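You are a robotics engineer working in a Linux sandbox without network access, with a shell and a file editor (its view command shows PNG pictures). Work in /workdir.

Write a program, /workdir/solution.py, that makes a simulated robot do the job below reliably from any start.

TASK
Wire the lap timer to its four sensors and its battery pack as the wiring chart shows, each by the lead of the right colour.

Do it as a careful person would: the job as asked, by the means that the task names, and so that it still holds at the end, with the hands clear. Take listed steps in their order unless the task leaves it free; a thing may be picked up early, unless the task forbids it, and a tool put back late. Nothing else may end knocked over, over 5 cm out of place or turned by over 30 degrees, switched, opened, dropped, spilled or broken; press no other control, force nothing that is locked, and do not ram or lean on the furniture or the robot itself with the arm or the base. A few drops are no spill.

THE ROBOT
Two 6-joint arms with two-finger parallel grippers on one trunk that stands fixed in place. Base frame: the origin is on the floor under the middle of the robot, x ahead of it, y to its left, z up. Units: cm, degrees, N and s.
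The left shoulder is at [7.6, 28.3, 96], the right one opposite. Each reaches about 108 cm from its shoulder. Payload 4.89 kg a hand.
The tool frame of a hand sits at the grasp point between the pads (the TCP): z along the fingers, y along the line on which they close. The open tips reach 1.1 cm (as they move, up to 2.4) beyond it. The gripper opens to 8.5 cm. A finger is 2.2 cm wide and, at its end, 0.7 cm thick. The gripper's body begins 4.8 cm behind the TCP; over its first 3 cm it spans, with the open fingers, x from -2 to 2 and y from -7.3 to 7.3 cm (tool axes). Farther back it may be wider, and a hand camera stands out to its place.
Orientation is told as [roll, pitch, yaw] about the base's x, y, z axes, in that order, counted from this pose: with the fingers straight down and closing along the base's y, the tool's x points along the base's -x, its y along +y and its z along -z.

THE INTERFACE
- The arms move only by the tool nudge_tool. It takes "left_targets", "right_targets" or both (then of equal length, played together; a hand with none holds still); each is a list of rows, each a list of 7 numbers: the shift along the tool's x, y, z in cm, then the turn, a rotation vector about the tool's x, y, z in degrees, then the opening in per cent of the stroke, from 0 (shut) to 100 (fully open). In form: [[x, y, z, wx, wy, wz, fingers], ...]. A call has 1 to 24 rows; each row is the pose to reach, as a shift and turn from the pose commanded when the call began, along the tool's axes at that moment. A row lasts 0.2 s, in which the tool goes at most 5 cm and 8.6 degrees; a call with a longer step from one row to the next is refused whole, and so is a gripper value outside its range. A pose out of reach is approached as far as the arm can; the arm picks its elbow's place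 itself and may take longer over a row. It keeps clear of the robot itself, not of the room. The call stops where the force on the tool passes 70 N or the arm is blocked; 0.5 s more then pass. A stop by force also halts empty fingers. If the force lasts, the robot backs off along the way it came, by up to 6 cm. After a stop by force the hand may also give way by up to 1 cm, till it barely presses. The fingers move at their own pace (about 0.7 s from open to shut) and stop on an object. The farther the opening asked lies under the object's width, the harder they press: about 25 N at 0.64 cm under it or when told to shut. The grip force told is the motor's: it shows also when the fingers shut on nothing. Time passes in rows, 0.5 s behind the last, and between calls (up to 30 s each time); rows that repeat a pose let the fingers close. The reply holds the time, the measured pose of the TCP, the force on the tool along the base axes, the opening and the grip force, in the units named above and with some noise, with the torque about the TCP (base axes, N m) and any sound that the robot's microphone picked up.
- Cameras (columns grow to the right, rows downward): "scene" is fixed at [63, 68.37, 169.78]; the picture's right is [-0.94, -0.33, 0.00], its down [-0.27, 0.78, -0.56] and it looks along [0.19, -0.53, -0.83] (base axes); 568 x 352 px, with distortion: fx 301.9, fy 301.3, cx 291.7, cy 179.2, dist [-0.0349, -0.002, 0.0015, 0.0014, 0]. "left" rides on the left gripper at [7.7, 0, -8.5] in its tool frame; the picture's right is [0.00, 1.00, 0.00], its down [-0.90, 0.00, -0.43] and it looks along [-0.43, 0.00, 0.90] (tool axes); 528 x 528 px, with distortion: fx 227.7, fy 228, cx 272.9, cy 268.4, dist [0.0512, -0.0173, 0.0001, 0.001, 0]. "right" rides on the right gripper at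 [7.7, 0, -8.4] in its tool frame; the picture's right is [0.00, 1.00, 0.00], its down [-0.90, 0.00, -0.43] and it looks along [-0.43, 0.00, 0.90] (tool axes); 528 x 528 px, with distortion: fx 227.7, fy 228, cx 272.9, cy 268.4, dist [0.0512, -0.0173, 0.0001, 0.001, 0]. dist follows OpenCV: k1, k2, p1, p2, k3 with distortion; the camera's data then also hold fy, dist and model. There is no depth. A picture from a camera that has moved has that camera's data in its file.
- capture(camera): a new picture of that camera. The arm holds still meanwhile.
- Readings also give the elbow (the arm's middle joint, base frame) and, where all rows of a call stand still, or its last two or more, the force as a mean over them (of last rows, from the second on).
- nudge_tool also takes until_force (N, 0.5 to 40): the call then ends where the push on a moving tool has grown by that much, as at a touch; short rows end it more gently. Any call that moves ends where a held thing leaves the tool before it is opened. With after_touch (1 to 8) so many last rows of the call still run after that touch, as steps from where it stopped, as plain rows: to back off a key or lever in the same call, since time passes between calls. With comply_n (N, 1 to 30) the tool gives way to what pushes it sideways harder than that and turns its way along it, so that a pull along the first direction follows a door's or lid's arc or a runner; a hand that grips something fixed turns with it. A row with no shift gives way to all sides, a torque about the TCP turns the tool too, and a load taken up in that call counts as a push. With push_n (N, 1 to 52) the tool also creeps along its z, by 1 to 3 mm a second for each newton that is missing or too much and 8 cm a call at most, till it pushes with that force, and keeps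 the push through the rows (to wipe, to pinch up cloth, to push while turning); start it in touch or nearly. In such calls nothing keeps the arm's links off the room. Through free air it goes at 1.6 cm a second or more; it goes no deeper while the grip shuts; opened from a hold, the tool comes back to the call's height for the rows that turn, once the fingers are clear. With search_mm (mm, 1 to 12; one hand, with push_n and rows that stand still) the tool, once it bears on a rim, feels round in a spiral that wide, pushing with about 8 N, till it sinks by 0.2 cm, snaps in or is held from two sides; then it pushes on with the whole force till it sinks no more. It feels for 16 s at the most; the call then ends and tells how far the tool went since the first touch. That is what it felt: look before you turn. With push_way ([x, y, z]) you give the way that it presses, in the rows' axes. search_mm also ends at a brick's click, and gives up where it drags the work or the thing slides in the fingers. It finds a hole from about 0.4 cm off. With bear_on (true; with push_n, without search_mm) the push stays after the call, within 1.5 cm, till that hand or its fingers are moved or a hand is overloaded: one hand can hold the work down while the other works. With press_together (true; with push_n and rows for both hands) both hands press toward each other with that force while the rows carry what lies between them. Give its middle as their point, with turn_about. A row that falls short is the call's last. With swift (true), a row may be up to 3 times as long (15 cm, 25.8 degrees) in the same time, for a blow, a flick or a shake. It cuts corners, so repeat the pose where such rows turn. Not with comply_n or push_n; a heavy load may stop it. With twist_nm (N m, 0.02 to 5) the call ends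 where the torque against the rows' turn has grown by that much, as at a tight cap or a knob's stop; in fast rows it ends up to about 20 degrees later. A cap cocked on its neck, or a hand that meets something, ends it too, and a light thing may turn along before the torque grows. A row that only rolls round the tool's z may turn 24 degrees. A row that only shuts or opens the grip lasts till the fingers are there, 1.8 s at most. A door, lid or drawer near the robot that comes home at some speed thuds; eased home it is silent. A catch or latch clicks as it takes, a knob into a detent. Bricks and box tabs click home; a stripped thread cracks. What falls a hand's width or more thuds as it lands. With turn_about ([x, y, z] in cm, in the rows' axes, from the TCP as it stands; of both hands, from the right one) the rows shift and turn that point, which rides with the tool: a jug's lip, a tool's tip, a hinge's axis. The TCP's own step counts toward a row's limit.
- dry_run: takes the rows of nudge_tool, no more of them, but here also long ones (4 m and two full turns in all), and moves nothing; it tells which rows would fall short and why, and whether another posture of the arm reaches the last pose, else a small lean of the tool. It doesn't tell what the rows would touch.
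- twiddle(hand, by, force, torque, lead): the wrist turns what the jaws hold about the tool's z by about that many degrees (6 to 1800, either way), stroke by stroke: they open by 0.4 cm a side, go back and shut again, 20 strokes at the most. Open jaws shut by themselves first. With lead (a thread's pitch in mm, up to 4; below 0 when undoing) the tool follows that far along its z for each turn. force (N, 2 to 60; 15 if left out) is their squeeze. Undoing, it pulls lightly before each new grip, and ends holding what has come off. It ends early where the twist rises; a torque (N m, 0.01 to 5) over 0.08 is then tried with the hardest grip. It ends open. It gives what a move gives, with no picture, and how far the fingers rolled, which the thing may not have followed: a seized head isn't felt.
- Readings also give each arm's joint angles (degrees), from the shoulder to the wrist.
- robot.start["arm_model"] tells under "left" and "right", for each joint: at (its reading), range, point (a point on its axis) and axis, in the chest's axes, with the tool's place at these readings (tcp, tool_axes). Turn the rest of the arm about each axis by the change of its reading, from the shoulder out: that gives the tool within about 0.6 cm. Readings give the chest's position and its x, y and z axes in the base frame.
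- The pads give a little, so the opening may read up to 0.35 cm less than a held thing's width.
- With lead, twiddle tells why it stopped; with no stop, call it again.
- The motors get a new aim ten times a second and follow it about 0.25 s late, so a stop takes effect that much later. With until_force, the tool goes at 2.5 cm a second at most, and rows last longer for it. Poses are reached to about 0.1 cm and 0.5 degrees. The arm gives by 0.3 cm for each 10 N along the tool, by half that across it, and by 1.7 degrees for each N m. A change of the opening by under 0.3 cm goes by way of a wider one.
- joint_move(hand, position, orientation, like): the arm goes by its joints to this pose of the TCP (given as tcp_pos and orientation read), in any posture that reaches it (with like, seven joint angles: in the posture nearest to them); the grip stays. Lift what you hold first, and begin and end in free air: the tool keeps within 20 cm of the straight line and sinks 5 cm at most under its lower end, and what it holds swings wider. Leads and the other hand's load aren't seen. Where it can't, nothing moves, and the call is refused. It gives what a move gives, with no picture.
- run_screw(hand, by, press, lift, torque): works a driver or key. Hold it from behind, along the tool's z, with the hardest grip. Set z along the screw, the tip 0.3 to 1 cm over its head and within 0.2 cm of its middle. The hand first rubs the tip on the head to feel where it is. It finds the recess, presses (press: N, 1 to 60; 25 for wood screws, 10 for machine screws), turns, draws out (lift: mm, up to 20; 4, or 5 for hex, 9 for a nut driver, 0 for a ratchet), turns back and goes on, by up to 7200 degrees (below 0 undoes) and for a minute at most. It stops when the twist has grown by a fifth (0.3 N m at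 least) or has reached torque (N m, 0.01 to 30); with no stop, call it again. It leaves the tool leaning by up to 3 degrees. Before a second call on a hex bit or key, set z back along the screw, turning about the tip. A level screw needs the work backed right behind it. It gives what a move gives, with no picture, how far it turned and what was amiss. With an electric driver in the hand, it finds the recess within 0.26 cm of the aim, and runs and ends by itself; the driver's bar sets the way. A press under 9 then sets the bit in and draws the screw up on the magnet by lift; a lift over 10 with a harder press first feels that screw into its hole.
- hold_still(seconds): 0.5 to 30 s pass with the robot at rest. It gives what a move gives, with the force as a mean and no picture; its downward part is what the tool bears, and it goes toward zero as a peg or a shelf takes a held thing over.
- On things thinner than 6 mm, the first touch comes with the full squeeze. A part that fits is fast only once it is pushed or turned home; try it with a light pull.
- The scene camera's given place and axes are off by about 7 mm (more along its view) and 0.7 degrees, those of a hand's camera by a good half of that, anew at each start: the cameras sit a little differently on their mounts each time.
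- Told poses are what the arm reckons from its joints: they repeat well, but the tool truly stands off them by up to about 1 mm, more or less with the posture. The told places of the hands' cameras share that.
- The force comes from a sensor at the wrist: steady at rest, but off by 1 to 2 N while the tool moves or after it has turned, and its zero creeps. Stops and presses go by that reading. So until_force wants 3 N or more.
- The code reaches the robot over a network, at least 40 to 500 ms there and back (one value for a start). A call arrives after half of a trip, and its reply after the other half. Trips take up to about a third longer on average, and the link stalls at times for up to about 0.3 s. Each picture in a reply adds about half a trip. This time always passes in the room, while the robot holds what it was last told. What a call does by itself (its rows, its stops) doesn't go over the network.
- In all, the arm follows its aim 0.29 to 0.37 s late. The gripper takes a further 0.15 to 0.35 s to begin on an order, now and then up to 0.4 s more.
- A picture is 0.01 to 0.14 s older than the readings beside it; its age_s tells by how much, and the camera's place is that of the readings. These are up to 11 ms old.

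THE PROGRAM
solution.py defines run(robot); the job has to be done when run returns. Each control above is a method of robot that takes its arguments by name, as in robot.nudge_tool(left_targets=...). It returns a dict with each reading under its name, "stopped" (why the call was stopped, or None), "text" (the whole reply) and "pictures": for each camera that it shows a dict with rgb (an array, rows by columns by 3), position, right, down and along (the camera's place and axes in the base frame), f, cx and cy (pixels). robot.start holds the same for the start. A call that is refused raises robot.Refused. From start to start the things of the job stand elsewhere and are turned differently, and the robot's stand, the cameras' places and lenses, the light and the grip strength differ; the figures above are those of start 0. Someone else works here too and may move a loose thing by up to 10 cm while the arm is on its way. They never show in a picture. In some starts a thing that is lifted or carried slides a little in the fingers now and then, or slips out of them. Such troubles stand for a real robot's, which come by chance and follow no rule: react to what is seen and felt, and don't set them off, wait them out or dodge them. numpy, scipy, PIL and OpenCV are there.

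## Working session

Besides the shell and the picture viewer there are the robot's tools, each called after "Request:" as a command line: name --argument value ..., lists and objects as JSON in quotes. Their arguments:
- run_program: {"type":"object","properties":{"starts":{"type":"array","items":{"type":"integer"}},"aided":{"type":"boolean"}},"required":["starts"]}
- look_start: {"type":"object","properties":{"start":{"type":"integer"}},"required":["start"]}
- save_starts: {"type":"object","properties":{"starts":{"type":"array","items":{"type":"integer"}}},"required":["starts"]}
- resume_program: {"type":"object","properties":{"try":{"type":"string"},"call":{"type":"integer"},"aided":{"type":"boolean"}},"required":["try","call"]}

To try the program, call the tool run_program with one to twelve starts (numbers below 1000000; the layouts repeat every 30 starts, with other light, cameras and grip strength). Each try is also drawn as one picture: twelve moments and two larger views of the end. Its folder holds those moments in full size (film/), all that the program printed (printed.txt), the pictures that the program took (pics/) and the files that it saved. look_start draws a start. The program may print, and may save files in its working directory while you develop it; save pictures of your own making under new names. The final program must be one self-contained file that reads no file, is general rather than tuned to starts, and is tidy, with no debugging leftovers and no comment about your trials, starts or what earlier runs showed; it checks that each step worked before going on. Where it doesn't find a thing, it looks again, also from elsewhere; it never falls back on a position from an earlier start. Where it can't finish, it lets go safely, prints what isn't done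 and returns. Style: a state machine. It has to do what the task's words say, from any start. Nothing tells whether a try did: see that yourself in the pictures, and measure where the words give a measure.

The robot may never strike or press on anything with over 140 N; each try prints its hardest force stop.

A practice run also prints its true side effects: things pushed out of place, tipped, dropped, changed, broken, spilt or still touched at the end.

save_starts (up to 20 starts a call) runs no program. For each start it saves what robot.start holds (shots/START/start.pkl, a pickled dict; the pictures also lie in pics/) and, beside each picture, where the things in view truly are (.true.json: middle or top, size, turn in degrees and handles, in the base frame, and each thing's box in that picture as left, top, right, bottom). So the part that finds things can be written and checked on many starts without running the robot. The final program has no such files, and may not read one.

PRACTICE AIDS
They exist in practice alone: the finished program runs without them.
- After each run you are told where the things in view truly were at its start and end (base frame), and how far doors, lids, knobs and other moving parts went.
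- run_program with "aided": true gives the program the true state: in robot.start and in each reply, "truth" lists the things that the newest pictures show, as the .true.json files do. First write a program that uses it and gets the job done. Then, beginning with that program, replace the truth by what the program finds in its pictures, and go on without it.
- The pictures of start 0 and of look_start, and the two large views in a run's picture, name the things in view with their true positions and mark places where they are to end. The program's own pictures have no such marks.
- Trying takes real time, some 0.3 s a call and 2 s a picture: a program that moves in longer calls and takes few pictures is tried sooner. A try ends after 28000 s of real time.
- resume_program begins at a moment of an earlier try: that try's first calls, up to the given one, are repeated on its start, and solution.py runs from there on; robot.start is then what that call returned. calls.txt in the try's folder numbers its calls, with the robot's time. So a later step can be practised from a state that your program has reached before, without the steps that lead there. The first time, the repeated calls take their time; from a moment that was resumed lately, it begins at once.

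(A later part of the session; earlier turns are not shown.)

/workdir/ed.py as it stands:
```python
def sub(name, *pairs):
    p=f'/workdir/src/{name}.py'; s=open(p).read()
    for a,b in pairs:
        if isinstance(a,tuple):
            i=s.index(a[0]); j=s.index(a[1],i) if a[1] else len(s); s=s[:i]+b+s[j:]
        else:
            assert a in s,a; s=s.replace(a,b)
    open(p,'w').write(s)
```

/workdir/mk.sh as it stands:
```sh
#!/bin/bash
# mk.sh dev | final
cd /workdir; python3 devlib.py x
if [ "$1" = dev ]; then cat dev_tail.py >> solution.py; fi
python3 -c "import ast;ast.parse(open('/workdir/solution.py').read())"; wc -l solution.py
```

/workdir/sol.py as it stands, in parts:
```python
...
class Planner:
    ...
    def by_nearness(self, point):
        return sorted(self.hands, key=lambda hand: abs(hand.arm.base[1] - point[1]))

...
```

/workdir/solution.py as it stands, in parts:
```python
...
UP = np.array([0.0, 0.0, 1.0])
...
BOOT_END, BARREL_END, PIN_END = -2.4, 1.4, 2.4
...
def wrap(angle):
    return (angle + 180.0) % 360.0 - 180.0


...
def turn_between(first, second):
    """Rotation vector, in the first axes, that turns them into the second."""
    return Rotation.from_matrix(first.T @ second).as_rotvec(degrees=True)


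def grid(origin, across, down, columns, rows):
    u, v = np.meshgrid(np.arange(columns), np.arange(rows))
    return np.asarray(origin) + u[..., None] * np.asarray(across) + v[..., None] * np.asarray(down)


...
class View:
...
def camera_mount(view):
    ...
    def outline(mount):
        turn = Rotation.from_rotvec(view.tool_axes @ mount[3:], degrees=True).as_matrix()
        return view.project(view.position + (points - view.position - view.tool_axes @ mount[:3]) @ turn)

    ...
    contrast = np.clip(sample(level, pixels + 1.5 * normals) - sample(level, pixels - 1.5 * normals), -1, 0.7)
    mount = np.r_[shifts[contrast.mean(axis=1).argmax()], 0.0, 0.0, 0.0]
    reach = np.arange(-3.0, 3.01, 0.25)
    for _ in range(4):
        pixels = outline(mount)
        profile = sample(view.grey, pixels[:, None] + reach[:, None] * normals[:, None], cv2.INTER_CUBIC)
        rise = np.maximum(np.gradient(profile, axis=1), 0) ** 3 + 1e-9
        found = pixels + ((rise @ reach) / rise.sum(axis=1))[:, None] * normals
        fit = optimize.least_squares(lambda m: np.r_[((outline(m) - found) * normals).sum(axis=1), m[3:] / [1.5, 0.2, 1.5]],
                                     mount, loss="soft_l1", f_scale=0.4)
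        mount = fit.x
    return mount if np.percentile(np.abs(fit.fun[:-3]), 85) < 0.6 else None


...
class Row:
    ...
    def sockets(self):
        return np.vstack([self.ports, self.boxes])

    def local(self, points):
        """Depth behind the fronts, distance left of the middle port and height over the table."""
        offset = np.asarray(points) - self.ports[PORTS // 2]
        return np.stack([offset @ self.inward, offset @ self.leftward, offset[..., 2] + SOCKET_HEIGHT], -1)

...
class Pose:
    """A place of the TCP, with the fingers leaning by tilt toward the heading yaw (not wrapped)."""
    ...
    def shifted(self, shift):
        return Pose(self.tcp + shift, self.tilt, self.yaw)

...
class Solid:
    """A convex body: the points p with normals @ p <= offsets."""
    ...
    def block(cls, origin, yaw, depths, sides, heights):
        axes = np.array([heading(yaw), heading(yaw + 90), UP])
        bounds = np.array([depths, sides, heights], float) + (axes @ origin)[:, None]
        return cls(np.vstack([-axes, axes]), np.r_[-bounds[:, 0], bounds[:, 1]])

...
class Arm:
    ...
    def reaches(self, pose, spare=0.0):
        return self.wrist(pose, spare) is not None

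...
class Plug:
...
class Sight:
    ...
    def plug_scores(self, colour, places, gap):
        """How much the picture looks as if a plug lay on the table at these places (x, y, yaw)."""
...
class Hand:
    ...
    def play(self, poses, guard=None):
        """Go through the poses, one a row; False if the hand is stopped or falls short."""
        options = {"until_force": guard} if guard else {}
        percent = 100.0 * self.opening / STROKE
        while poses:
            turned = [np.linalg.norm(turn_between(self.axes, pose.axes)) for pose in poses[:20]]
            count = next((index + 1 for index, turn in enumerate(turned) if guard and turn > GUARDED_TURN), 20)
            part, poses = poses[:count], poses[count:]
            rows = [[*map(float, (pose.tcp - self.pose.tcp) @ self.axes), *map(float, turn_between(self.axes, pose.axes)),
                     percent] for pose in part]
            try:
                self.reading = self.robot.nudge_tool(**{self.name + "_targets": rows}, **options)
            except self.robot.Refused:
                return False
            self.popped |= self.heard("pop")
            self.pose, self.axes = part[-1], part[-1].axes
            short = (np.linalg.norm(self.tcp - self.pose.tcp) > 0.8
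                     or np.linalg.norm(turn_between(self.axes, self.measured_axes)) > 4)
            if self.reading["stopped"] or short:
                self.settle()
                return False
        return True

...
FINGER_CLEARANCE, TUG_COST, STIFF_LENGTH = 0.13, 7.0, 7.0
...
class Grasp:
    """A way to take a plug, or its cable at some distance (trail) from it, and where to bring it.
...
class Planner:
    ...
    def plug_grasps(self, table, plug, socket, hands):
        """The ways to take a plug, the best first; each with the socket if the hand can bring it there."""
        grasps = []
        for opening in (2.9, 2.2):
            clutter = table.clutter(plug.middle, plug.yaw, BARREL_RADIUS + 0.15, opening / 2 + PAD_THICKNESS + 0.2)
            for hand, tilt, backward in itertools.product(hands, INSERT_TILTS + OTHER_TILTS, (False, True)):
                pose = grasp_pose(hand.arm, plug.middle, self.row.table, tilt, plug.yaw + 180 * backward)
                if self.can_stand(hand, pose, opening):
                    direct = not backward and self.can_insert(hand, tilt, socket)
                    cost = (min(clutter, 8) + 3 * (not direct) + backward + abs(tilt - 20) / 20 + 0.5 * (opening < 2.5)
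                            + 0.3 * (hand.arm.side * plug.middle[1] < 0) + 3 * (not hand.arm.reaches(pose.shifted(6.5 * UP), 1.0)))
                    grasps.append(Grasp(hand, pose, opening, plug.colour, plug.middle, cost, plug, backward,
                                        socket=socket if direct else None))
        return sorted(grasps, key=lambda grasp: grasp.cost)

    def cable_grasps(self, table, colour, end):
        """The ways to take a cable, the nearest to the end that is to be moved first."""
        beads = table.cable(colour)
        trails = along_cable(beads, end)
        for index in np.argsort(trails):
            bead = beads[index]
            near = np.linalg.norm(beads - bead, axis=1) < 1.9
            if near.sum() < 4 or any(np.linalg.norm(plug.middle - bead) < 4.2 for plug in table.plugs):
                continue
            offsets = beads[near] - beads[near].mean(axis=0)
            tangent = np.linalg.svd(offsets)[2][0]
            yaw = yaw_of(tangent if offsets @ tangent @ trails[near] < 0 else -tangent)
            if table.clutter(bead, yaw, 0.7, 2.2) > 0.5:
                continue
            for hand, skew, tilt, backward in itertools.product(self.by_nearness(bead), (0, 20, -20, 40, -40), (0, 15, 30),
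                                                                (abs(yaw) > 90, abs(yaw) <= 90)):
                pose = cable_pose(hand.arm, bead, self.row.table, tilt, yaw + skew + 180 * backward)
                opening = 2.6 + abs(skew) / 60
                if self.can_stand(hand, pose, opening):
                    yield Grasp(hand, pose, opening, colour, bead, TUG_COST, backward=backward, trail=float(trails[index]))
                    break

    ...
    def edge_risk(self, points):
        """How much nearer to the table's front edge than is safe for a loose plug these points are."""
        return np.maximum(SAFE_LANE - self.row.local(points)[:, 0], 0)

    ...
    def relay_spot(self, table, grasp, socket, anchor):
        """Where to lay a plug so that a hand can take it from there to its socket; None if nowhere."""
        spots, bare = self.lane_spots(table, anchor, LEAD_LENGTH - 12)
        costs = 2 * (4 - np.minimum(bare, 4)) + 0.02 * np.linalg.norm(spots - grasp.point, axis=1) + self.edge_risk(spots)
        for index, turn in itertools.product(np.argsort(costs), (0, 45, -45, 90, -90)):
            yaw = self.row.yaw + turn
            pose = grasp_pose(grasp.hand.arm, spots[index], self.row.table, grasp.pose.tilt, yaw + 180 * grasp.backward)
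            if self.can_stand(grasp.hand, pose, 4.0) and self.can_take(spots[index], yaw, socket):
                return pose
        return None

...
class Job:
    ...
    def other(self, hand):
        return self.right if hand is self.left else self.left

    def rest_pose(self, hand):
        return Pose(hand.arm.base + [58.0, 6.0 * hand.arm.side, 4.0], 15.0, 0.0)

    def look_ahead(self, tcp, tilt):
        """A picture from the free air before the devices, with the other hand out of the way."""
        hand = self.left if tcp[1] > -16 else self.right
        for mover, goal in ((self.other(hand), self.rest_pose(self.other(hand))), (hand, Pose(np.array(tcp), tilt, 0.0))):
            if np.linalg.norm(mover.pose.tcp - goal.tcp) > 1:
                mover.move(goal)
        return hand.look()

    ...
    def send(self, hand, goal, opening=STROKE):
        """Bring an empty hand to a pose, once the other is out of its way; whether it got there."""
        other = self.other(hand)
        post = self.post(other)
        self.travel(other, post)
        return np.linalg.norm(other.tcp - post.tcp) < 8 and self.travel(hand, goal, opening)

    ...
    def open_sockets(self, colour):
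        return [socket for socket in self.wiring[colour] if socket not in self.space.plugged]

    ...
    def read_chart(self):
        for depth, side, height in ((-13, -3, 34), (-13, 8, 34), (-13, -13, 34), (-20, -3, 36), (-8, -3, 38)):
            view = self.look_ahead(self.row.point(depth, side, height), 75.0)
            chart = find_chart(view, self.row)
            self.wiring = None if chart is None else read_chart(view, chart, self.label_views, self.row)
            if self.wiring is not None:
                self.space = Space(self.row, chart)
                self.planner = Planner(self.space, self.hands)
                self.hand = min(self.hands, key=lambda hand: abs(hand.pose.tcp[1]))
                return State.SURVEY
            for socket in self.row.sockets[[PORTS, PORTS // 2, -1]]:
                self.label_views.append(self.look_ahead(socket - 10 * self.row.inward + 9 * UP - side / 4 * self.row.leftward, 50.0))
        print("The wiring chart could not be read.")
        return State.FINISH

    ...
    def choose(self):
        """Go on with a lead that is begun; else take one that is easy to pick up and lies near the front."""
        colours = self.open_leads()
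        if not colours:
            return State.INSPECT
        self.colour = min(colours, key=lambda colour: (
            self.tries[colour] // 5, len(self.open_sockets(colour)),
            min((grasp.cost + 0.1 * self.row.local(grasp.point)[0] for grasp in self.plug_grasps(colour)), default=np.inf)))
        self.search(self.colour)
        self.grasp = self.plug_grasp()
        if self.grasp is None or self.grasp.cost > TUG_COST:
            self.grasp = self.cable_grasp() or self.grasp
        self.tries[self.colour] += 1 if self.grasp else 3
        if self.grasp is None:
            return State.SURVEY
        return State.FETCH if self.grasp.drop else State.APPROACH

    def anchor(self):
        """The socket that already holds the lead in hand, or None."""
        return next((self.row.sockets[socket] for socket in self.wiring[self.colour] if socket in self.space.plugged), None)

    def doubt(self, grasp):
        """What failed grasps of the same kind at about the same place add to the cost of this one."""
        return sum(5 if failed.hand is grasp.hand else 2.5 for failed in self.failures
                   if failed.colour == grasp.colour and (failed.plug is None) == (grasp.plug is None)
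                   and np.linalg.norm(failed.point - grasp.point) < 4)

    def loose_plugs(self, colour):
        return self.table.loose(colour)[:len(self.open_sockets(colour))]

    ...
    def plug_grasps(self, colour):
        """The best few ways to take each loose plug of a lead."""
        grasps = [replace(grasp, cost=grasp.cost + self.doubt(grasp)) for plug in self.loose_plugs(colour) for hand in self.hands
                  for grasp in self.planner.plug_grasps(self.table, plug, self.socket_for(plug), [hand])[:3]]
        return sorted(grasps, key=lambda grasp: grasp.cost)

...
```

```bash
cd /workdir && cat src/e_space.py src/f_leads.py src/f_zheld.py
```

```text
# ---------------------------------------------------------------- where the hands can go

WRIST_BACK, WRIST_LINK, WRIST_OFFSET, ARM_STRETCH, WRIST_ROLL = 24.2, 10.0, 13.3, 80.3, 163.0


@dataclass
class Pose:
    """A place of the TCP, with the fingers leaning by tilt toward the heading yaw (not wrapped)."""
    tcp: np.ndarray
    tilt: float
    yaw: float

    def axes(self):
        return leaning(self.tilt, self.yaw)

    def shifted(self, shift):
        return Pose(self.tcp + shift, self.tilt, self.yaw)

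    def at_height(self, z):
        return self.shifted((z - self.tcp[2]) * UP)

    def steps_to(self, goal, length, angle):
        """Poses from here to the goal, at most so far apart."""
        turn = np.hypot(goal.tilt - self.tilt, goal.yaw - self.yaw)
        count = max(1, int(np.ceil(max(np.linalg.norm(goal.tcp - self.tcp) / length, turn / angle))))
        return [Pose(self.tcp + share * (goal.tcp - self.tcp), self.tilt + share * (goal.tilt - self.tilt),
                     self.yaw + share * (goal.yaw - self.yaw)) for share in np.arange(1, count + 1) / count]


@dataclass
class Solid:
    """A convex body: the points p with normals @ p <= offsets."""
    normals: np.ndarray
    offsets: np.ndarray

    @classmethod
    def block(cls, origin, yaw, depths, sides, heights):
        axes = np.array([heading(yaw), heading(yaw + 90), UP])
        bounds = np.array([depths, sides, heights], float) + (axes @ origin)[:, None]
        return cls(np.vstack([-axes, axes]), np.r_[-bounds[:, 0], bounds[:, 1]])

    def distance(self, points):
        return (points @ self.normals.T - self.offsets).max(axis=-1)

    def hides(self, eye, rays, margin):
        rates = rays @ self.normals.T
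        crossings = (self.offsets + margin - self.normals @ eye) / np.where(rates == 0, 1e-9, rates)
        enters = np.where(rates < 0, crossings, 0.0).max(axis=-1)
        return enters < np.where(rates >= 0, crossings, np.inf).min(axis=-1)


class Space:
    """What stands on the table: the devices, the chart, and the plugs that are in their sockets."""

    def __init__(self, row, chart):
        self.row, self.chart, self.plugged = row, chart, {}
        foot = row.point(0, 0, 0)
        self.devices = [Solid.block(foot, row.yaw, (0, 5), (-9, 9), (0, 11.3))]
        for side in row.local(row.boxes)[:, 1]:
            self.devices += [Solid.block(foot, row.yaw, (0, 5), (side - 2.75, side + 2.75), (0, 7)),
                             Solid.block(foot, row.yaw, (1.2, 3.8), (side - 1.6, side + 1.6), (7, 12))]
        depth, width, height = CHART_SIZE
        stand = Solid.block(chart[:3], chart[3], (-depth / 2, depth / 2), (-width / 2, width / 2), (-1, height))
        lean = np.radians(CHART_LEAN)
        normal = np.sin(lean) * UP - np.cos(lean) * heading(chart[3])
        self.stand = Solid(np.vstack([stand.normals, normal]),
                           np.r_[stand.offsets, normal @ on_chart(chart, 0.0, 0.0)[0]])

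    @property
    def solids(self):
        plugs = [Solid.block(self.row.sockets[index], self.row.yaw, (BOOT_END - BARREL_END, 0), (-0.7, 0.7), (-0.7, 0.7))
                 for index in self.plugged]
        return self.devices + plugs + [self.stand]

    def distance(self, points):
        """How far points are from the nearest solid; the loose chart is given a wider berth."""
        return np.min([solid.distance(points) - (1.0 if solid is self.stand else 0.0) for solid in self.solids], axis=0)

    def room(self, arm, poses, width, spare=0.0):
        """The least gap that the hand and its wrist leave in these poses; below zero if one is out of reach."""
        hand, balls = hand_balls(width), []
        for pose in poses:
            wrist = arm.wrist(pose, spare)
            if wrist is None:
                return -100.0
            balls += [np.c_[pose.tcp + hand[:, :3] @ pose.axes.T, hand[:, 3]], np.c_[wrist, np.full(len(wrist), 6.5)]]
        balls = np.vstack(balls)
        return float((self.distance(balls[:, :3]) - balls[:, 3]).min())


@dataclass
class Arm:
    """An arm's reach: side is 1 for the left and -1 for the right, base the point that it swings round."""
    side: int
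    base: np.ndarray

    def bearing(self, pose):
        offset = pose.tcp - WRIST_BACK * pose.axes[:, 2] - self.base
        return yaw_of(offset) + self.side * np.degrees(np.arcsin(min(1.0, WRIST_OFFSET / np.hypot(*offset[:2]))))

    def wrist(self, pose, spare=0.0):
        """The three joints of the wrist in a pose, or None unless it is in reach with so much to spare."""
        bearing = self.bearing(pose)
        across = heading(bearing + 90)
        last = pose.tcp - WRIST_BACK * pose.axes[:, 2]
        middle = last - WRIST_LINK * unit(np.cross(pose.axes[:, 2], across))
        first = middle + self.side * WRIST_OFFSET * across
        if np.linalg.norm(first - self.base) > ARM_STRETCH - spare or abs(pose.yaw - bearing) > WRIST_ROLL - 5 * spare:
            return None
        return np.array([first, middle, last])

    def reaches(self, pose, spare=0.0):
        return self.wrist(pose, spare) is not None

    def pose(self, tcp, tilt, yaw):
        """The pose with its yaw counted the way that the wrist can turn."""
        bearing = self.bearing(Pose(tcp, tilt, yaw))
        return Pose(tcp, tilt, bearing + wrap(yaw - bearing))
# ---------------------------------------------------------------- the leads on the table

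# Tints are log(red / green) and log(green / blue); those of the leads are counted from that of the wood.
WOOD_TINT = (0.2, 0.36)
LEAD_TINTS = {"red": (0.83, -0.19), "green": (-0.87, 0.22), "blue": (-0.6, -0.85),
              "yellow": (0.06, 1.1), "white": (-0.14, -0.25)}
UNSEEN, OFF_TABLE, BARE = -3, -2, -1

# The outline of a barrel: place along it, angle round it from where its front stands out, way out (along, across).
OUTLINE = np.array([(along, 90 * side, 0, side) for along in (-1.0, -0.35, 0.35, 1.0) for side in (-1, 1)]
                   + [(BARREL_END, angle, 1, 0) for angle in (-40, -15, 15, 40)]
                   + [(-BARREL_END, angle, -1, 0) for angle in (130, 145, 215, 230)])
# Places along a plug's axis (cable, boot, barrel, pin and beyond), and how dark and colour there speak for a plug.
SPINE, SPINE_DARK, SPINE_COLOUR = np.array([
    (-3.3, 0, 0.05), (-2.8, 0, 0.06), (-2.1, 0.11, 0), (-1.8, 0.11, 0), (-0.4, 0, 0.06), (0.4, 0, 0.06),
    (1.9, -0.08, -0.04), (2.8, 0, -0.06), (3.3, 0, -0.05)]).T


@dataclass
class Plug:
    colour: str
    middle: np.ndarray
    yaw: float
    score: float

    @property
    def spine(self):
        return self.middle + np.outer((-1.8, -0.9, 0, 0.9, 1.8), heading(self.yaw))


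def ramp(values, low, high):
    return np.clip((values - low) / (high - low), 0, 1).astype(np.float32)


def disc(radius):
    return cv2.getStructuringElement(cv2.MORPH_ELLIPSE, (2 * int(radius) + 1,) * 2)


def barrel_outline(middles, axes, eye):
    """Points on the outline of barrels as seen from the eye, and the way out of the outline at each."""
    middles, axes = middles[..., None, :], axes[..., None, :]
    ray = unit(middles - eye)
    across = unit(np.cross(axes, ray))
    proud = np.where((axes * ray).sum(axis=-1, keepdims=True) < 0, -1, 1) * np.cross(axes, across)
    along, angle, forward, sideways = OUTLINE.T[..., None]
    rim = np.cos(np.radians(angle)) * proud + np.sin(np.radians(angle)) * across
    return middles + along * axes + BARREL_RADIUS * rim, forward * np.cross(ray, across) + sideways * across


class Sight:
    """What a picture shows: how much of each lead's colour there is in each pixel, and where the table is."""

    def __init__(self, view, space):
        self.view, self.space = view, space
        level = np.log(cv2.GaussianBlur(view.rgb, (0, 0), 0.6) + 8)
        tint, level = level[..., :2] - level[..., 1:], level[..., 1]
        self.shown = self.unhidden()
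        wood_tint, lit = np.array(WOOD_TINT), self.shown & (level > 3.6)
        for width in (0.2, 0.14, 0.1):
            wood = lit & (np.linalg.norm(tint - wood_tint, axis=2) < width)
            wood_tint = np.median(tint[wood], axis=0) if wood.any() else wood_tint
        tint = tint - wood_tint
        level = level - self.spread(level * wood) / self.spread(wood)
        self.table = self.hull(wood)
        self.shares = {}
        for colour, lead_tint in LEAD_TINTS.items():
            size = np.linalg.norm(lead_tint)
            along = tint @ lead_tint / size
            across = np.abs(tint @ [lead_tint[1], -lead_tint[0]]) / size
            self.shares[colour] = ramp(along / size, 0.1, 0.65) * ramp(across - 0.25 * along, 0.12, 0.04)
        coloured = np.max([self.shares[colour] for colour in COLOURS if colour != "white"], axis=0)
        blue_fringe = ramp(cv2.dilate(self.shares["blue"], disc(4)), 0.5, 0.7) * ramp(level, 0.15, 0.02)
        self.shares["white"] = ramp(self.shares["white"], 0.3, 1.0) * ramp(level, -0.45, -0.15) * (1 - blue_fringe)
        self.dark = ramp(level, -0.3, -0.9) * (1 - coloured)

    def unhidden(self):
        height, width = self.view.grey.shape
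        rays = self.view.rays(grid((1, 1), (3, 0), (0, 3), width // 3, height // 3))
        hidden = behind_hand(self.view, self.view.position + rays) | (rays[..., 2] > -0.2)
        for solid in self.space.solids:
            hidden |= solid.hides(self.view.position, rays, 0.25)
        return cv2.resize(hidden.astype(np.float32), (width, height)) < 0.3

    @staticmethod
    def spread(image):
        small = cv2.resize(image.astype(np.float32), None, fx=0.125, fy=0.125, interpolation=cv2.INTER_AREA)
        blurred = cv2.GaussianBlur(small, (0, 0), 1.5) + 0.01 * cv2.GaussianBlur(small, (0, 0), 10)
        return cv2.resize(blurred, image.shape[::-1]) + 1e-9

    @staticmethod
    def hull(wood):
        patches = cv2.morphologyEx(wood.astype(np.uint8), cv2.MORPH_OPEN, disc(4))
        _, labels, sizes, _ = cv2.connectedComponentsWithStats(patches)
        patches = patches * (sizes[labels, cv2.CC_STAT_AREA] > 1500)
        table = np.zeros(wood.shape, np.uint8)
        if patches.any():
            cv2.fillConvexPoly(table, cv2.convexHull(cv2.findNonZero(patches)), 1)
        return cv2.erode(table, disc(3)) > 0

    def plug_scores(self, colour, places, gap):
        """How much the picture looks as if a plug lay on the table at these places (x, y, yaw)."""
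        turn = np.radians(places[..., 2])
        axes = np.stack([np.cos(turn), np.sin(turn), 0 * turn], -1)
        middles = np.concatenate([places[..., :2], 0 * places[..., 2:] + self.space.row.table + BARREL_RADIUS], -1)
        outline, outward = barrel_outline(middles, axes, self.view.position)
        inner, outer = self.view.project(outline - gap * outward), self.view.project(outline + gap * outward)
        spine = self.view.project(middles[..., None, :] + SPINE[:, None] * axes[..., None, :])
        share, dark = self.shares[colour] * self.shown, self.dark * self.shown
        edges = (sample(share, inner) - sample(share, outer)).mean(axis=-1)
        return 0.55 * edges + sample(dark, spine) @ SPINE_DARK + sample(share, spine) @ SPINE_COLOUR

    def best_place(self, colour, place, gap, step, count, turns):
        shifts = step * np.arange(-count, count + 1)
        places = place + np.stack(np.meshgrid(shifts, shifts, turns), -1).reshape(-1, 3)
        return places[self.plug_scores(colour, places, gap).argmax()]

    def plugs(self, colour):
        """The plugs of a colour that lie on the table."""
        blobs = cv2.morphologyEx((self.shares[colour] > 0.5).astype(np.uint8), cv2.MORPH_CLOSE, disc(3))
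        thickness = cv2.distanceTransform(blobs * (self.shown & self.table), cv2.DIST_L2, 5)
        rows, columns = np.nonzero((thickness > 1.8) & (thickness == cv2.dilate(thickness, disc(2))))
        if not len(rows):
            return []
        seeds = self.view.on_plane(np.c_[columns, rows], self.space.row.point(0, 0, BARREL_RADIUS), UP)
        radii = thickness[rows, columns] * ((seeds - self.view.position) @ self.view.axes[:, 2]) / self.view.lens[0, 0]
        near = np.linalg.norm(seeds - self.view.position, axis=1) < 60
        tried, found = [], []
        fitting = np.nonzero(near & (radii > 0.42) & (radii < 1.4))[0]
        for index in sorted(fitting, key=lambda index: abs(radii[index] - BARREL_RADIUS)):
            if len(tried) >= 12 or any(np.linalg.norm(seeds[index] - other) < 1.3 for other in tried):
                continue
            tried.append(seeds[index])
            rough = self.best_place(colour, np.r_[seeds[index, :2], 0.0], 0.3, 0.35, 3, np.arange(-180, 180, 15))
            for turn in (0, 180):
                place = self.best_place(colour, rough + [0, 0, turn], 0.2, 0.15, 3, np.arange(-15, 16, 5))
                place = self.best_place(colour, place, 0.15, 0.05, 2, np.arange(-4, 5, 2))
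                middle = np.r_[place[:2], self.space.row.table + BARREL_RADIUS]
                found.append(Plug(colour, middle, wrap(place[2]), float(self.plug_scores(colour, place[None], 0.22)[0])))
        return distinct([plug for plug in found if plug.score > 0.5])


def distinct(plugs):
    """The clearest of each group of sightings that overlap."""
    kept = []
    for plug in sorted(plugs, key=lambda plug: -plug.score):
        if all(np.linalg.norm(plug.spine[:, None] - other.spine, axis=2).min() > 0.8 for other in kept):
            kept.append(plug)
    return kept


class TableMap:
    """The table from above, put together from pictures: bare wood, cables by colour, and the loose plugs."""
    CELL, CORNER, SHAPE = 0.25, (-26.0, -80.0), (280, 680)

    def __init__(self, space):
        self.space, row = space, space.row
        self.points = grid(row.point(*self.CORNER, CABLE_RADIUS), self.CELL * row.leftward, self.CELL * row.inward,
                           *self.SHAPE[::-1])
        self.labels, self.ranges = np.full(self.SHAPE, UNSEEN), np.full(self.SHAPE, np.inf)
        self.plugs = []

    def add(self, sight):
        view = sight.view
        shares = np.array([sight.shares[colour] for colour in COLOURS])
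        labels = np.where(shares.max(axis=0) > 0.4, shares.argmax(axis=0), BARE)
        labels = np.where(sight.shown, np.where(sight.table, labels, OFF_TABLE), UNSEEN).astype(np.float32)
        plugs = [plug for colour in COLOURS for plug in sight.plugs(colour)]
        for plug in plugs:
            outline, outward = barrel_outline(plug.middle, heading(plug.yaw), view.position)
            pin = plug.middle + (PIN_END + 0.3) * heading(plug.yaw)
            corners = view.project(np.vstack([outline + 0.3 * outward, pin]))
            cv2.fillConvexPoly(labels, cv2.convexHull(np.round(corners).astype(np.int32)), UNSEEN)
        self.plugs = distinct(self.plugs + plugs)
        labels = sample(labels - UNSEEN, view.project(self.points), cv2.INTER_NEAREST).astype(int) + UNSEEN
        ranges = np.linalg.norm(self.points - view.position, axis=2)
        better = (labels != UNSEEN) & (ranges < self.ranges)
        self.labels[better], self.ranges[better] = labels[better], ranges[better]

    def at(self, image, points):
        cells = (self.space.row.local(points)[..., :2] - self.CORNER) / self.CELL
        return sample(image.astype(np.float32), cells[..., ::-1], cv2.INTER_NEAREST)

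    def loose(self, colour):
        return [plug for plug in self.plugs if plug.colour == colour]

    def bare_round(self, lifted=None):
        """For each cell the radius of the bare wood round it, once the lead of a colour is lifted."""
        bare = (self.labels == BARE) | (self.labels == COLOURS.index(lifted) if lifted else False)
        return cv2.distanceTransform(bare.astype(np.uint8), cv2.DIST_L2, 5) * self.CELL

    def clutter(self, middle, yaw, inner, outer):
        """How much cable (cm) and how many plugs lie where fingers would close on a thing from both sides."""
        along, across = np.meshgrid(np.arange(-1.6, 1.21, 0.2), np.arange(inner, outer, 0.2))
        points = middle + along[..., None] * heading(yaw) + np.multiply.outer([across, -across], heading(yaw + 90))
        cable = self.at(self.labels >= 0, points).sum() * 0.04 / (2 * CABLE_RADIUS)
        spines = [plug.spine for plug in self.plugs if np.linalg.norm((plug.middle - middle)[:2]) > 1.2]
        return cable + 6 * sum(np.linalg.norm((points[..., None, :] - spine)[..., :2], axis=-1).min() < BARREL_RADIUS
                               for spine in spines)

    def cable(self, colour):
        """Points along the cable of a colour, about 0.75 cm apart."""
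        _, pieces, sizes, _ = cv2.connectedComponentsWithStats((self.labels == COLOURS.index(colour)).astype(np.uint8))
        points = self.points[(pieces > 0) & (sizes[pieces, cv2.CC_STAT_AREA] >= 12)]
        beads = []
        while len(points) and len(beads) < 250:
            centre = points[np.linalg.norm(points - points[0], axis=1) < 0.6].mean(axis=0)
            beads.append(centre)
            points = points[np.linalg.norm(points - centre, axis=1) >= 0.6]
        return np.array(beads).reshape(-1, 3)


def along_cable(beads, start):
    """How far each point of a cable is from a start, going by way of the cable."""
    points = np.vstack([start, beads])[:, :2]
    gaps = np.linalg.norm(points[None] - points[:, None], axis=2)
    tree = csgraph.minimum_spanning_tree(gaps + 1e-6)
    return csgraph.shortest_path(np.where(gaps < 1.6, gaps, tree.toarray()), directed=False, indices=0)[1:]
def beyond(value, noise):
    """What is left of a measured change when as much as may be noise is taken off."""
    return value - np.clip(value, -noise, noise)


@dataclass
class Held:
    """How a plug lies in the fingers: its middle in the tool frame, and the hand's tilt at which it is level."""
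    middle: np.ndarray
    tilt: float

    @property
    def axes(self):
        """The plug's axis, the line across it and its up, in the tool frame."""
        return leaning(self.tilt, 0.0)

    def seen(self, view, colour):
        """The same, with both ends raised or lowered to where a picture shows them; None if it does not."""
        level = np.log(cv2.GaussianBlur(view.rgb, (0, 0), 0.6) + 5)
        tinted = (level[..., :2] - level[..., 1:]) @ unit(np.add(LEAD_TINTS[colour], WOOD_TINT)).astype(np.float32)
        like = level.mean(axis=2) if colour == "white" else tinted
        rises, angles, held = np.arange(-1.3, 1.31, 0.02), np.radians(np.arange(-50, 51, 10)), self
        for _ in range(3):
            axis, across, up = held.axes
            rim = np.outer(np.cos(angles), up) + np.outer(np.sin(angles), across)
            found = []
            for image, along, radius, share in ((like, BARREL_END, BARREL_RADIUS, 0.4),
                                                (like + level.max(axis=2), BOOT_END, CABLE_RADIUS, 1.0)):
                centres = held.middle + along * axis + rises[:, None, None] * up
                inner, outer = (sample(image, view.project(view.from_tool(centres + (radius + gap) * rim)))
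                                for gap in (-0.1, 0.1))
                edge = np.sort(inner - outer, axis=1)[:, :7].mean(axis=1)
                if edge.max() < 0.15:
                    return None
                clear = np.nonzero((edge == ndimage.maximum_filter(edge, 15)) & (edge >= share * edge.max()))[0]
                found.append(rises[clear[-1]])
            slope = (found[0] - found[1]) / (BARREL_END - BOOT_END)
            held = Held(held.middle + (found[0] - slope * BARREL_END) * up, held.tilt - np.degrees(np.arctan(slope)))
        rise = beyond((held.middle - self.middle) @ self.axes[2], 0.06)
        return Held(self.middle + rise * self.axes[2], self.tilt + beyond(held.tilt - self.tilt, 1.0))
```

```bash
cd /workdir && python3 - <<'E'
from ed import sub
sub('h_plan',("""            for hand, skew, tilt, backward in itertools.product(self.by_nearness(bead), (0, 20, -20, 40, -40), (0, 15, 30),
                                                                (abs(yaw) > 90, abs(yaw) <= 90)):
""","""            ways = (0, 30, 15), self.by_nearness(bead), (0, 20, -20, 40, -40), (abs(yaw) > 90, abs(yaw) <= 90)
            for tilt, hand, skew, backward in itertools.product(*ways):
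"""))
sub('i_job',("TRIES_PER_LEAD, PUSHES, INSPECTIONS = 14, 4, 4","TRIES_PER_LEAD, PUSHES, INSPECTIONS = 20, 4, 4"))
E
./mk.sh final; awk 'length>120{print FILENAME": "FNR": "length}' src/*.py
```

```text
1630 solution.py
src/b_calib.py: 33: 124
src/c_row.py: 91: 122
src/e_space.py: 72: 121
src/f_leads.py: 138: 121
src/g_arms.py: 47: 122
src/h_plan.py: 87: 131
src/h_plan.py: 111: 123
src/h_plan.py: 141: 122
src/i_job.py: 51: 122
src/i_job.py: 157: 133
src/i_job.py: 175: 124
src/i_job.py: 187: 124
src/i_job.py: 203: 129
```

```bash
cd /workdir && cat src/c_row.py src/d_chart.py
```

```text
# ---------------------------------------------------------------- the row of devices

PORTS, BOXES = 5, 5
PORT_PITCH, SOCKET_HEIGHT, HOLE_RADIUS = 3.4, 3.55, 0.28


@dataclass
class Row:
    """The sockets of the timer (port 1 first) and of the boxes, all in one upright plane."""
    ports: np.ndarray
    boxes: np.ndarray
    yaw: float

    @property
    def inward(self):
        return heading(self.yaw)

    @property
    def leftward(self):
        return heading(self.yaw + 90)

    @property
    def table(self):
        return float(self.ports[:, 2].mean() - SOCKET_HEIGHT)

    @property
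    def sockets(self):
        return np.vstack([self.ports, self.boxes])

    def local(self, points):
        """Depth behind the fronts, distance left of the middle port and height over the table."""
        offset = np.asarray(points) - self.ports[PORTS // 2]
        return np.stack([offset @ self.inward, offset @ self.leftward, offset[..., 2] + SOCKET_HEIGHT], -1)

    def point(self, depth, side, height):
        return self.ports[PORTS // 2] + depth * self.inward + side * self.leftward + (height - SOCKET_HEIGHT) * UP


def dark_spots(view, radius):
    """Pixels and contrasts of small spots that are darker than all of a ring round them."""
    level = np.log(cv2.GaussianBlur(view.grey, (0, 0), 0.8) + 10)
    size = level.shape[::-1]
    ring = np.min([cv2.warpAffine(level, np.float32([[1, 0, radius * np.cos(a)], [0, 1, radius * np.sin(a)]]), size)
                   for a in np.arange(12) * np.pi / 6], axis=0)
    contrast = ring - level
    rows, columns = np.nonzero((contrast == ndimage.maximum_filter(contrast, 5)) & (contrast > 0.12))
    order = np.argsort(-contrast[rows, columns])[:90]
    spots = []
    for v, u in zip(rows[order], columns[order]):
        weight = np.maximum(contrast[v - 2:v + 3, u - 2:u + 3], 0)
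        spots.append(np.array([u, v]) - 2 + np.array(ndimage.center_of_mass(weight))[::-1])
    return np.array(spots).reshape(-1, 2), contrast[rows[order], columns[order]]


def find_row(view):
    """The ten sockets in a picture of the whole row, or None."""
    spots, contrast = dark_spots(view, 3.8)
    if len(spots) < PORTS + BOXES:
        return None
    rays = view.rays(spots)
    below = rays[:, 2] < -0.2
    flat, contrast = rays[below] / -rays[below, 2:], contrast[below]
    best, best_score = None, 0.0
    for first, last in itertools.permutations(range(len(flat)), 2):
        span = flat[first] - flat[last]
        drop = (PORTS - 1) * PORT_PITCH / np.linalg.norm(span)
        if abs(wrap(yaw_of(span) - 90)) > 25 or not 10 < drop < 36:
            continue
        points = view.position + flat * drop
        row = Row(np.linspace(points[first], points[last], PORTS), np.zeros((0, 3)), yaw_of(span) - 90)
        gaps = np.linalg.norm(points[None] - row.ports[:, None], axis=2)
        if gaps.min(axis=1).max() > 0.3:
            continue
        depth, side, _ = row.local(points).T
        boxes = []
        for index in np.argsort(-contrast):
            in_line = abs(depth[index]) < 0.7 and 11 < abs(side[index]) < 45
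            if in_line and all(abs(side[index] - side[other]) > 4.5 for other in boxes):
                boxes.append(index)
        score = contrast[gaps.argmin(axis=1)].sum() + contrast[boxes[:BOXES]].sum()
        if len(boxes) >= BOXES and score > best_score:
            row.boxes = points[sorted(boxes[:BOXES], key=lambda index: -side[index])]
            best, best_score = row, score
    return best


def see_hole(view, row, guess, reach=0.7):
    """Where a picture shows the hole near guess in the plane of the fronts, or None."""
    step = 0.03
    half = int((reach + 0.65) / step)
    points = grid(guess + half * step * (row.leftward + UP), -step * row.leftward, -step * UP, 2 * half + 1, 2 * half + 1)
    pixels = view.project(points)
    if not view.inside(pixels).all():
        return None
    patch = sample(view.grey, pixels, cv2.INTER_CUBIC)
    arm = int(0.52 / step)
    distance = np.hypot(*np.mgrid[-arm:arm + 1, -arm:arm + 1]) * step
    pattern = (1 / (1 + np.exp((HOLE_RADIUS - distance) / 0.04))).astype(np.float32)
    match = cv2.matchTemplate(patch, pattern, cv2.TM_CCOEFF_NORMED, mask=(distance < 0.52).astype(np.float32))
    _, score, _, (u, v) = cv2.minMaxLoc(np.nan_to_num(match, posinf=0.0, neginf=0.0))
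    window = patch[v:v + 2 * arm + 1, u:u + 2 * arm + 1]
    deep = window[distance < 0.15].mean() < 0.85 * window[(distance > 0.4) & (distance < 0.52)].mean()
    return points[v + arm, u + arm] if score > 0.8 and deep else None


def refine_row(row, views):
    """The row fitted to the holes in near pictures; None unless each hole shows in one of them."""
    for reach in (0.9, 0.5):
        sights = [(index, view, see_hole(view, row, socket, reach))
                  for view in views for index, socket in enumerate(row.sockets)]
        sights = [(index, view, view.project(hole)) for index, view, hole in sights if hole is not None]
        if len({index for index, _, _ in sights}) < PORTS + BOXES:
            return None

        def model(values):
            middle, yaw, sides = values[:3], values[3], values[4:]
            ports = PORT_PITCH * (PORTS // 2 - np.arange(PORTS))
            return Row(middle + np.outer(ports, heading(yaw + 90)), middle + np.outer(sides, heading(yaw + 90)), yaw)

        def misfit(values):
            sockets = model(values).sockets
            return np.concatenate([view.project(sockets[index]) - pixel for index, view, pixel in sights])

        start = np.r_[row.ports[PORTS // 2], row.yaw, row.local(row.boxes)[:, 1]]
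        row = model(optimize.least_squares(misfit, start, loss="soft_l1").x)
    return row
# ---------------------------------------------------------------- the wiring chart

CHART_SIZE, CHART_LEAN, CHART_FOOT = (19.3, 42.0, 36.5), 30.0, 10.5
CHART_LINES = 2.72 + 4.435 * np.arange(PORTS)[::-1]
NUMBER_PLATE, NAME_PLATE, PLATE_HEIGHT = (-17.6, -12.6), (6.05, 19.35), 3.55


def on_chart(pose, across, height):
    """Points of the board for a pose (x, y, z, yaw) of the middle of its stand."""
    pose = np.asarray(pose, float)
    turn, lean = np.radians(pose[..., 3, None]), np.radians(CHART_LEAN)
    depth = height * np.sin(lean) - CHART_SIZE[0] / 2
    x = pose[..., 0, None] + depth * np.cos(turn) + across * np.sin(turn)
    y = pose[..., 1, None] + depth * np.sin(turn) - across * np.cos(turn)
    return np.stack([x, y, pose[..., 2, None] + CHART_FOOT + height * np.cos(lean) + 0 * x], -1)


def plate_outlines(gap):
    """Pairs of board points, just inside and just outside the edges of the dark plates."""
    inner, outer = [], []
    for line, (left, right) in itertools.product(CHART_LINES, (NUMBER_PLATE, NAME_PLATE)):
        for across, side in itertools.product((left + 0.6, right - 0.6), (-1, 1)):
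            inner.append((across, line + side * (PLATE_HEIGHT / 2 - gap)))
            outer.append((across, line + side * (PLATE_HEIGHT / 2 + gap)))
        for edge, side in ((left, -1), (right, 1)):
            inner.append((edge - side * gap, line + 1.0))
            outer.append((edge + side * gap, line + 1.0))
    return np.array(inner).T, np.array(outer).T


def find_chart(view, row):
    """Pose of the chart behind the devices, or None unless all of its plates show."""
    level = np.log(cv2.GaussianBlur(view.rgb.max(axis=2), (0, 0), 0.8) + 5)

    def contrast(poses, gap):
        inner, outer = (view.project(on_chart(poses, *points)) for points in plate_outlines(gap))
        steps = np.clip(sample(level, outer) - sample(level, inner), -0.8, 0.8)
        return steps * (view.inside(inner) & view.inside(outer))

    best = []
    for yaw in row.yaw + np.arange(-36.0, 36.1, 3.0):
        places = grid(row.point(10, -34, 0), 0.8 * row.inward, 0.8 * row.leftward, 50, 86).reshape(-1, 3)
        poses = np.c_[places, np.full(len(places), yaw)]
        scores = contrast(poses, 0.42).mean(axis=1)
        best.append((scores.max(), poses[scores.argmax()]))
    fits = [optimize.minimize(lambda pose: -contrast(pose, 0.25).mean(), start, method="Nelder-Mead", options={
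        "initial_simplex": start + np.vstack([np.zeros(4), np.diag([0.5, 0.5, 0.3, 2.0])]), "xatol": 0.02})
        for _, start in sorted(best, key=lambda pair: -pair[0])[:4]]
    pose = min(fits, key=lambda fit: fit.fun).x
    plates = contrast(pose, 0.4).reshape(2 * PORTS, -1)
    return pose if np.median(plates, axis=1).min() > 0.25 and plates.min() > 0.05 else None


def word_shape(patch):
    """The bright lettering on a dark plate, cut to its bounds and brought to one size."""
    ink = np.clip((patch - np.percentile(patch, 15)) / (np.percentile(patch, 98) - np.percentile(patch, 15)), 0, 1)
    columns = np.nonzero(np.percentile(ink, 92, axis=0) > 0.5)[0]
    rows = np.nonzero(np.percentile(ink, 92, axis=1) > 0.5)[0]
    if len(columns) < 2 or len(rows) < 2:
        return np.zeros(96 * 16)
    word = cv2.resize(ink[rows[0]:rows[-1] + 1, columns[0]:columns[-1] + 1], (96, 16), interpolation=cv2.INTER_AREA)
    word = cv2.GaussianBlur(word, (0, 0), 1.6)
    word -= word.mean(axis=1, keepdims=True)
    return unit(word.ravel())


def match_words(printed, labels):
    """For each printed word the index of the label that reads the same, or None unless that is clear."""
    likeness = np.array([word_shape(p) for p in printed]) @ np.array([word_shape(p) for p in labels]).T
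    ranked = sorted(((likeness[np.arange(len(order)), order].sum(), order)
                     for order in itertools.permutations(range(len(labels)))), reverse=True)
    (best, order), (second, _) = ranked[:2]
    return order if best > 0.55 * len(order) and best - second > 0.15 else None


def device_label(views, row, socket, half_width, low, high):
    """The lettering over a socket, from the nearest picture that shows both; or None."""
    for view in sorted(views, key=lambda view: np.linalg.norm(view.position - socket)):
        hole = see_hole(view, row, socket, 0.5)
        if hole is None:
            continue
        points = grid(hole + half_width * row.leftward + high * UP, -0.03 * row.leftward, -0.03 * UP,
                      int(2 * half_width / 0.03), int((high - low) / 0.03))
        if view.inside(view.project(points)).all() and not behind_hand(view, points).any():
            return sample(view.grey, view.project(points), cv2.INTER_CUBIC)
    return None


def bar_colour(view, pose, line):
    across = np.r_[np.linspace(-11.5, -7.5, 12), np.linspace(2.5, 5.0, 8)]
    bar = np.median(sample(view.rgb, view.project(on_chart(pose, across, line - 0.57))), axis=0)
    paper = np.median(sample(view.rgb, view.project(on_chart(pose, across, line + 1.0))), axis=0)
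    inks = {"red": (0.8, 0.3, 0.3), "green": (0.3, 0.65, 0.4), "blue": (0.3, 0.45, 0.8),
            "yellow": (0.95, 0.8, 0.3), "white": (1.0, 1.0, 1.0)}
    return max(inks, key=lambda name: unit(np.array(inks[name])) @ unit(bar / paper))


def read_chart(view, pose, near_views, row):
    """For each colour its two sockets (indices into row.sockets), or None if anything is unclear."""
    def plates(left, right):
        across, height = np.meshgrid(np.arange(left + 0.4, right - 0.4, 0.07), np.arange(1.5, -1.5, -0.07))
        return [sample(view.grey, view.project(on_chart(pose, across.ravel(), line + height.ravel())),
                       cv2.INTER_CUBIC).reshape(across.shape) for line in CHART_LINES]

    numbers = [device_label(near_views, row, socket, 1.0, 1.15, 3.1) for socket in row.ports]
    names = [device_label(near_views, row, socket, 2.33, 1.55, 2.87) for socket in row.boxes]
    if any(label is None for label in numbers + names):
        return None
    ports, boxes = match_words(plates(*NUMBER_PLATE), numbers), match_words(plates(*NAME_PLATE), names)
    colours = [bar_colour(view, pose, line) for line in CHART_LINES]
    if ports is None or boxes is None or len(set(colours)) < PORTS:
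        return None
    return {colour: (port, PORTS + box) for colour, port, box in zip(colours, ports, boxes)}
```

```bash
cd /workdir && python3 - <<'E'
from ed import sub
sub('b_calib',("""        fit = optimize.least_squares(lambda m: np.r_[((outline(m) - found) * normals).sum(axis=1), m[3:] / [1.5, 0.2, 1.5]],
                                     mount, loss="soft_l1", f_scale=0.4)
""","""        fit = optimize.least_squares(
            lambda trial: np.r_[((outline(trial) - found) * normals).sum(axis=1), trial[3:] / [1.5, 0.2, 1.5]],
            mount, loss="soft_l1", f_scale=0.4)
""".replace("trial","guess")))
sub('c_row',("""    points = grid(guess + half * step * (row.leftward + UP), -step * row.leftward, -step * UP, 2 * half + 1, 2 * half + 1)
""","""    corner = guess + half * step * (row.leftward + UP)
    points = grid(corner, -step * row.leftward, -step * UP, 2 * half + 1, 2 * half + 1)
"""))
sub('e_space',("""        plugs = [Solid.block(self.row.sockets[index], self.row.yaw, (BOOT_END - BARREL_END, 0), (-0.7, 0.7), (-0.7, 0.7))
                 for index in self.plugged]
""","""        bounds = (BOOT_END - BARREL_END, 0), (-0.7, 0.7), (-0.7, 0.7)
        plugs = [Solid.block(self.row.sockets[index], self.row.yaw, *bounds) for index in self.plugged]
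"""))
sub('f_leads',("""                found.append(Plug(colour, middle, wrap(place[2]), float(self.plug_scores(colour, place[None], 0.22)[0])))
""","""                score = float(self.plug_scores(colour, place[None], 0.22)[0])
                found.append(Plug(colour, middle, wrap(place[2]), score))
"""))
sub('g_arms',("""            rows = [[*map(float, (pose.tcp - self.pose.tcp) @ self.axes), *map(float, turn_between(self.axes, pose.axes)),
                     percent] for pose in part]
""","""            rows = [np.r_[(pose.tcp - self.pose.tcp) @ self.axes, turn_between(self.axes, pose.axes), percent].tolist()
                    for pose in part]
"""))
sub('h_plan',("""                    cost = (min(clutter, 8) + 3 * (not direct) + backward + abs(tilt - 20) / 20 + 0.5 * (opening < 2.5)
                            + 0.3 * (hand.arm.side * plug.middle[1] < 0) + 3 * (not hand.arm.reaches(pose.shifted(6.5 * UP), 1.0)))
""","""                    stretched = not hand.arm.reaches(pose.shifted(6.5 * UP), 1.0)
                    cost = (min(clutter, 8) + 3 * (not direct) + backward + abs(tilt - 20) / 20 + 0.5 * (opening < 2.5)
                            + 0.3 * (hand.arm.side * plug.middle[1] < 0) + 3 * stretched)
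"""),
("""                    yield Grasp(hand, pose, opening, colour, bead, TUG_COST, backward=backward, trail=float(trails[index]))
""","""                    yield Grasp(hand, pose, opening, colour, bead, TUG_COST, backward=backward, trail=trails[index])
"""),
("""        costs = 2 * (4 - np.minimum(bare, 4)) + 0.02 * np.linalg.norm(spots - grasp.point, axis=1) + self.edge_risk(spots)
""","""        costs = self.edge_risk(spots) - 2 * np.minimum(bare, 4) + 0.02 * np.linalg.norm(spots - grasp.point, axis=1)
"""))
sub('i_job',("""        for mover, goal in ((self.other(hand), self.rest_pose(self.other(hand))), (hand, Pose(np.array(tcp), tilt, 0.0))):
""","""        other = self.other(hand)
        for mover, goal in ((other, self.rest_pose(other)), (hand, Pose(np.array(tcp), tilt, 0.0))):
"""),
("""                self.label_views.append(self.look_ahead(socket - 10 * self.row.inward + 9 * UP - side / 4 * self.row.leftward, 50.0))
""","""                place = socket - 10 * self.row.inward + 9 * UP - side / 4 * self.row.leftward
                self.label_views.append(self.look_ahead(place, 50.0))
"""),
("""        self.colour = min(colours, key=lambda colour: (
            self.tries[colour] // 5, len(self.open_sockets(colour)),
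            min((grasp.cost + 0.1 * self.row.local(grasp.point)[0] for grasp in self.plug_grasps(colour)), default=np.inf)))
""","""        self.colour = min(colours, key=self.rank)
"""),
("""    def anchor(self):
""","""    def rank(self, colour):
        costs = [grasp.cost + 0.1 * self.row.local(grasp.point)[0] for grasp in self.plug_grasps(colour)]
        return self.tries[colour] // 5, len(self.open_sockets(colour)), min(costs, default=np.inf)

    def anchor(self):
"""),
("""        return next((self.row.sockets[socket] for socket in self.wiring[self.colour] if socket in self.space.plugged), None)
""","""        sockets = [socket for socket in self.wiring[self.colour] if socket in self.space.plugged]
        return self.row.sockets[sockets[0]] if sockets else None
"""),
("""        grasps = [replace(grasp, cost=grasp.cost + self.doubt(grasp)) for plug in self.loose_plugs(colour) for hand in self.hands
""","""        grasps = [replace(grasp, cost=grasp.cost + self.doubt(grasp))
                  for plug in self.loose_plugs(colour) for hand in self.hands
"""))
E
./mk.sh final; awk 'length>120{print FILENAME": "FNR": "length}' src/*.py; python3 -m pyflakes solution.py 2>&1 | head
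```

```text
1640 solution.py
python3.13: No module named pyflakes
```

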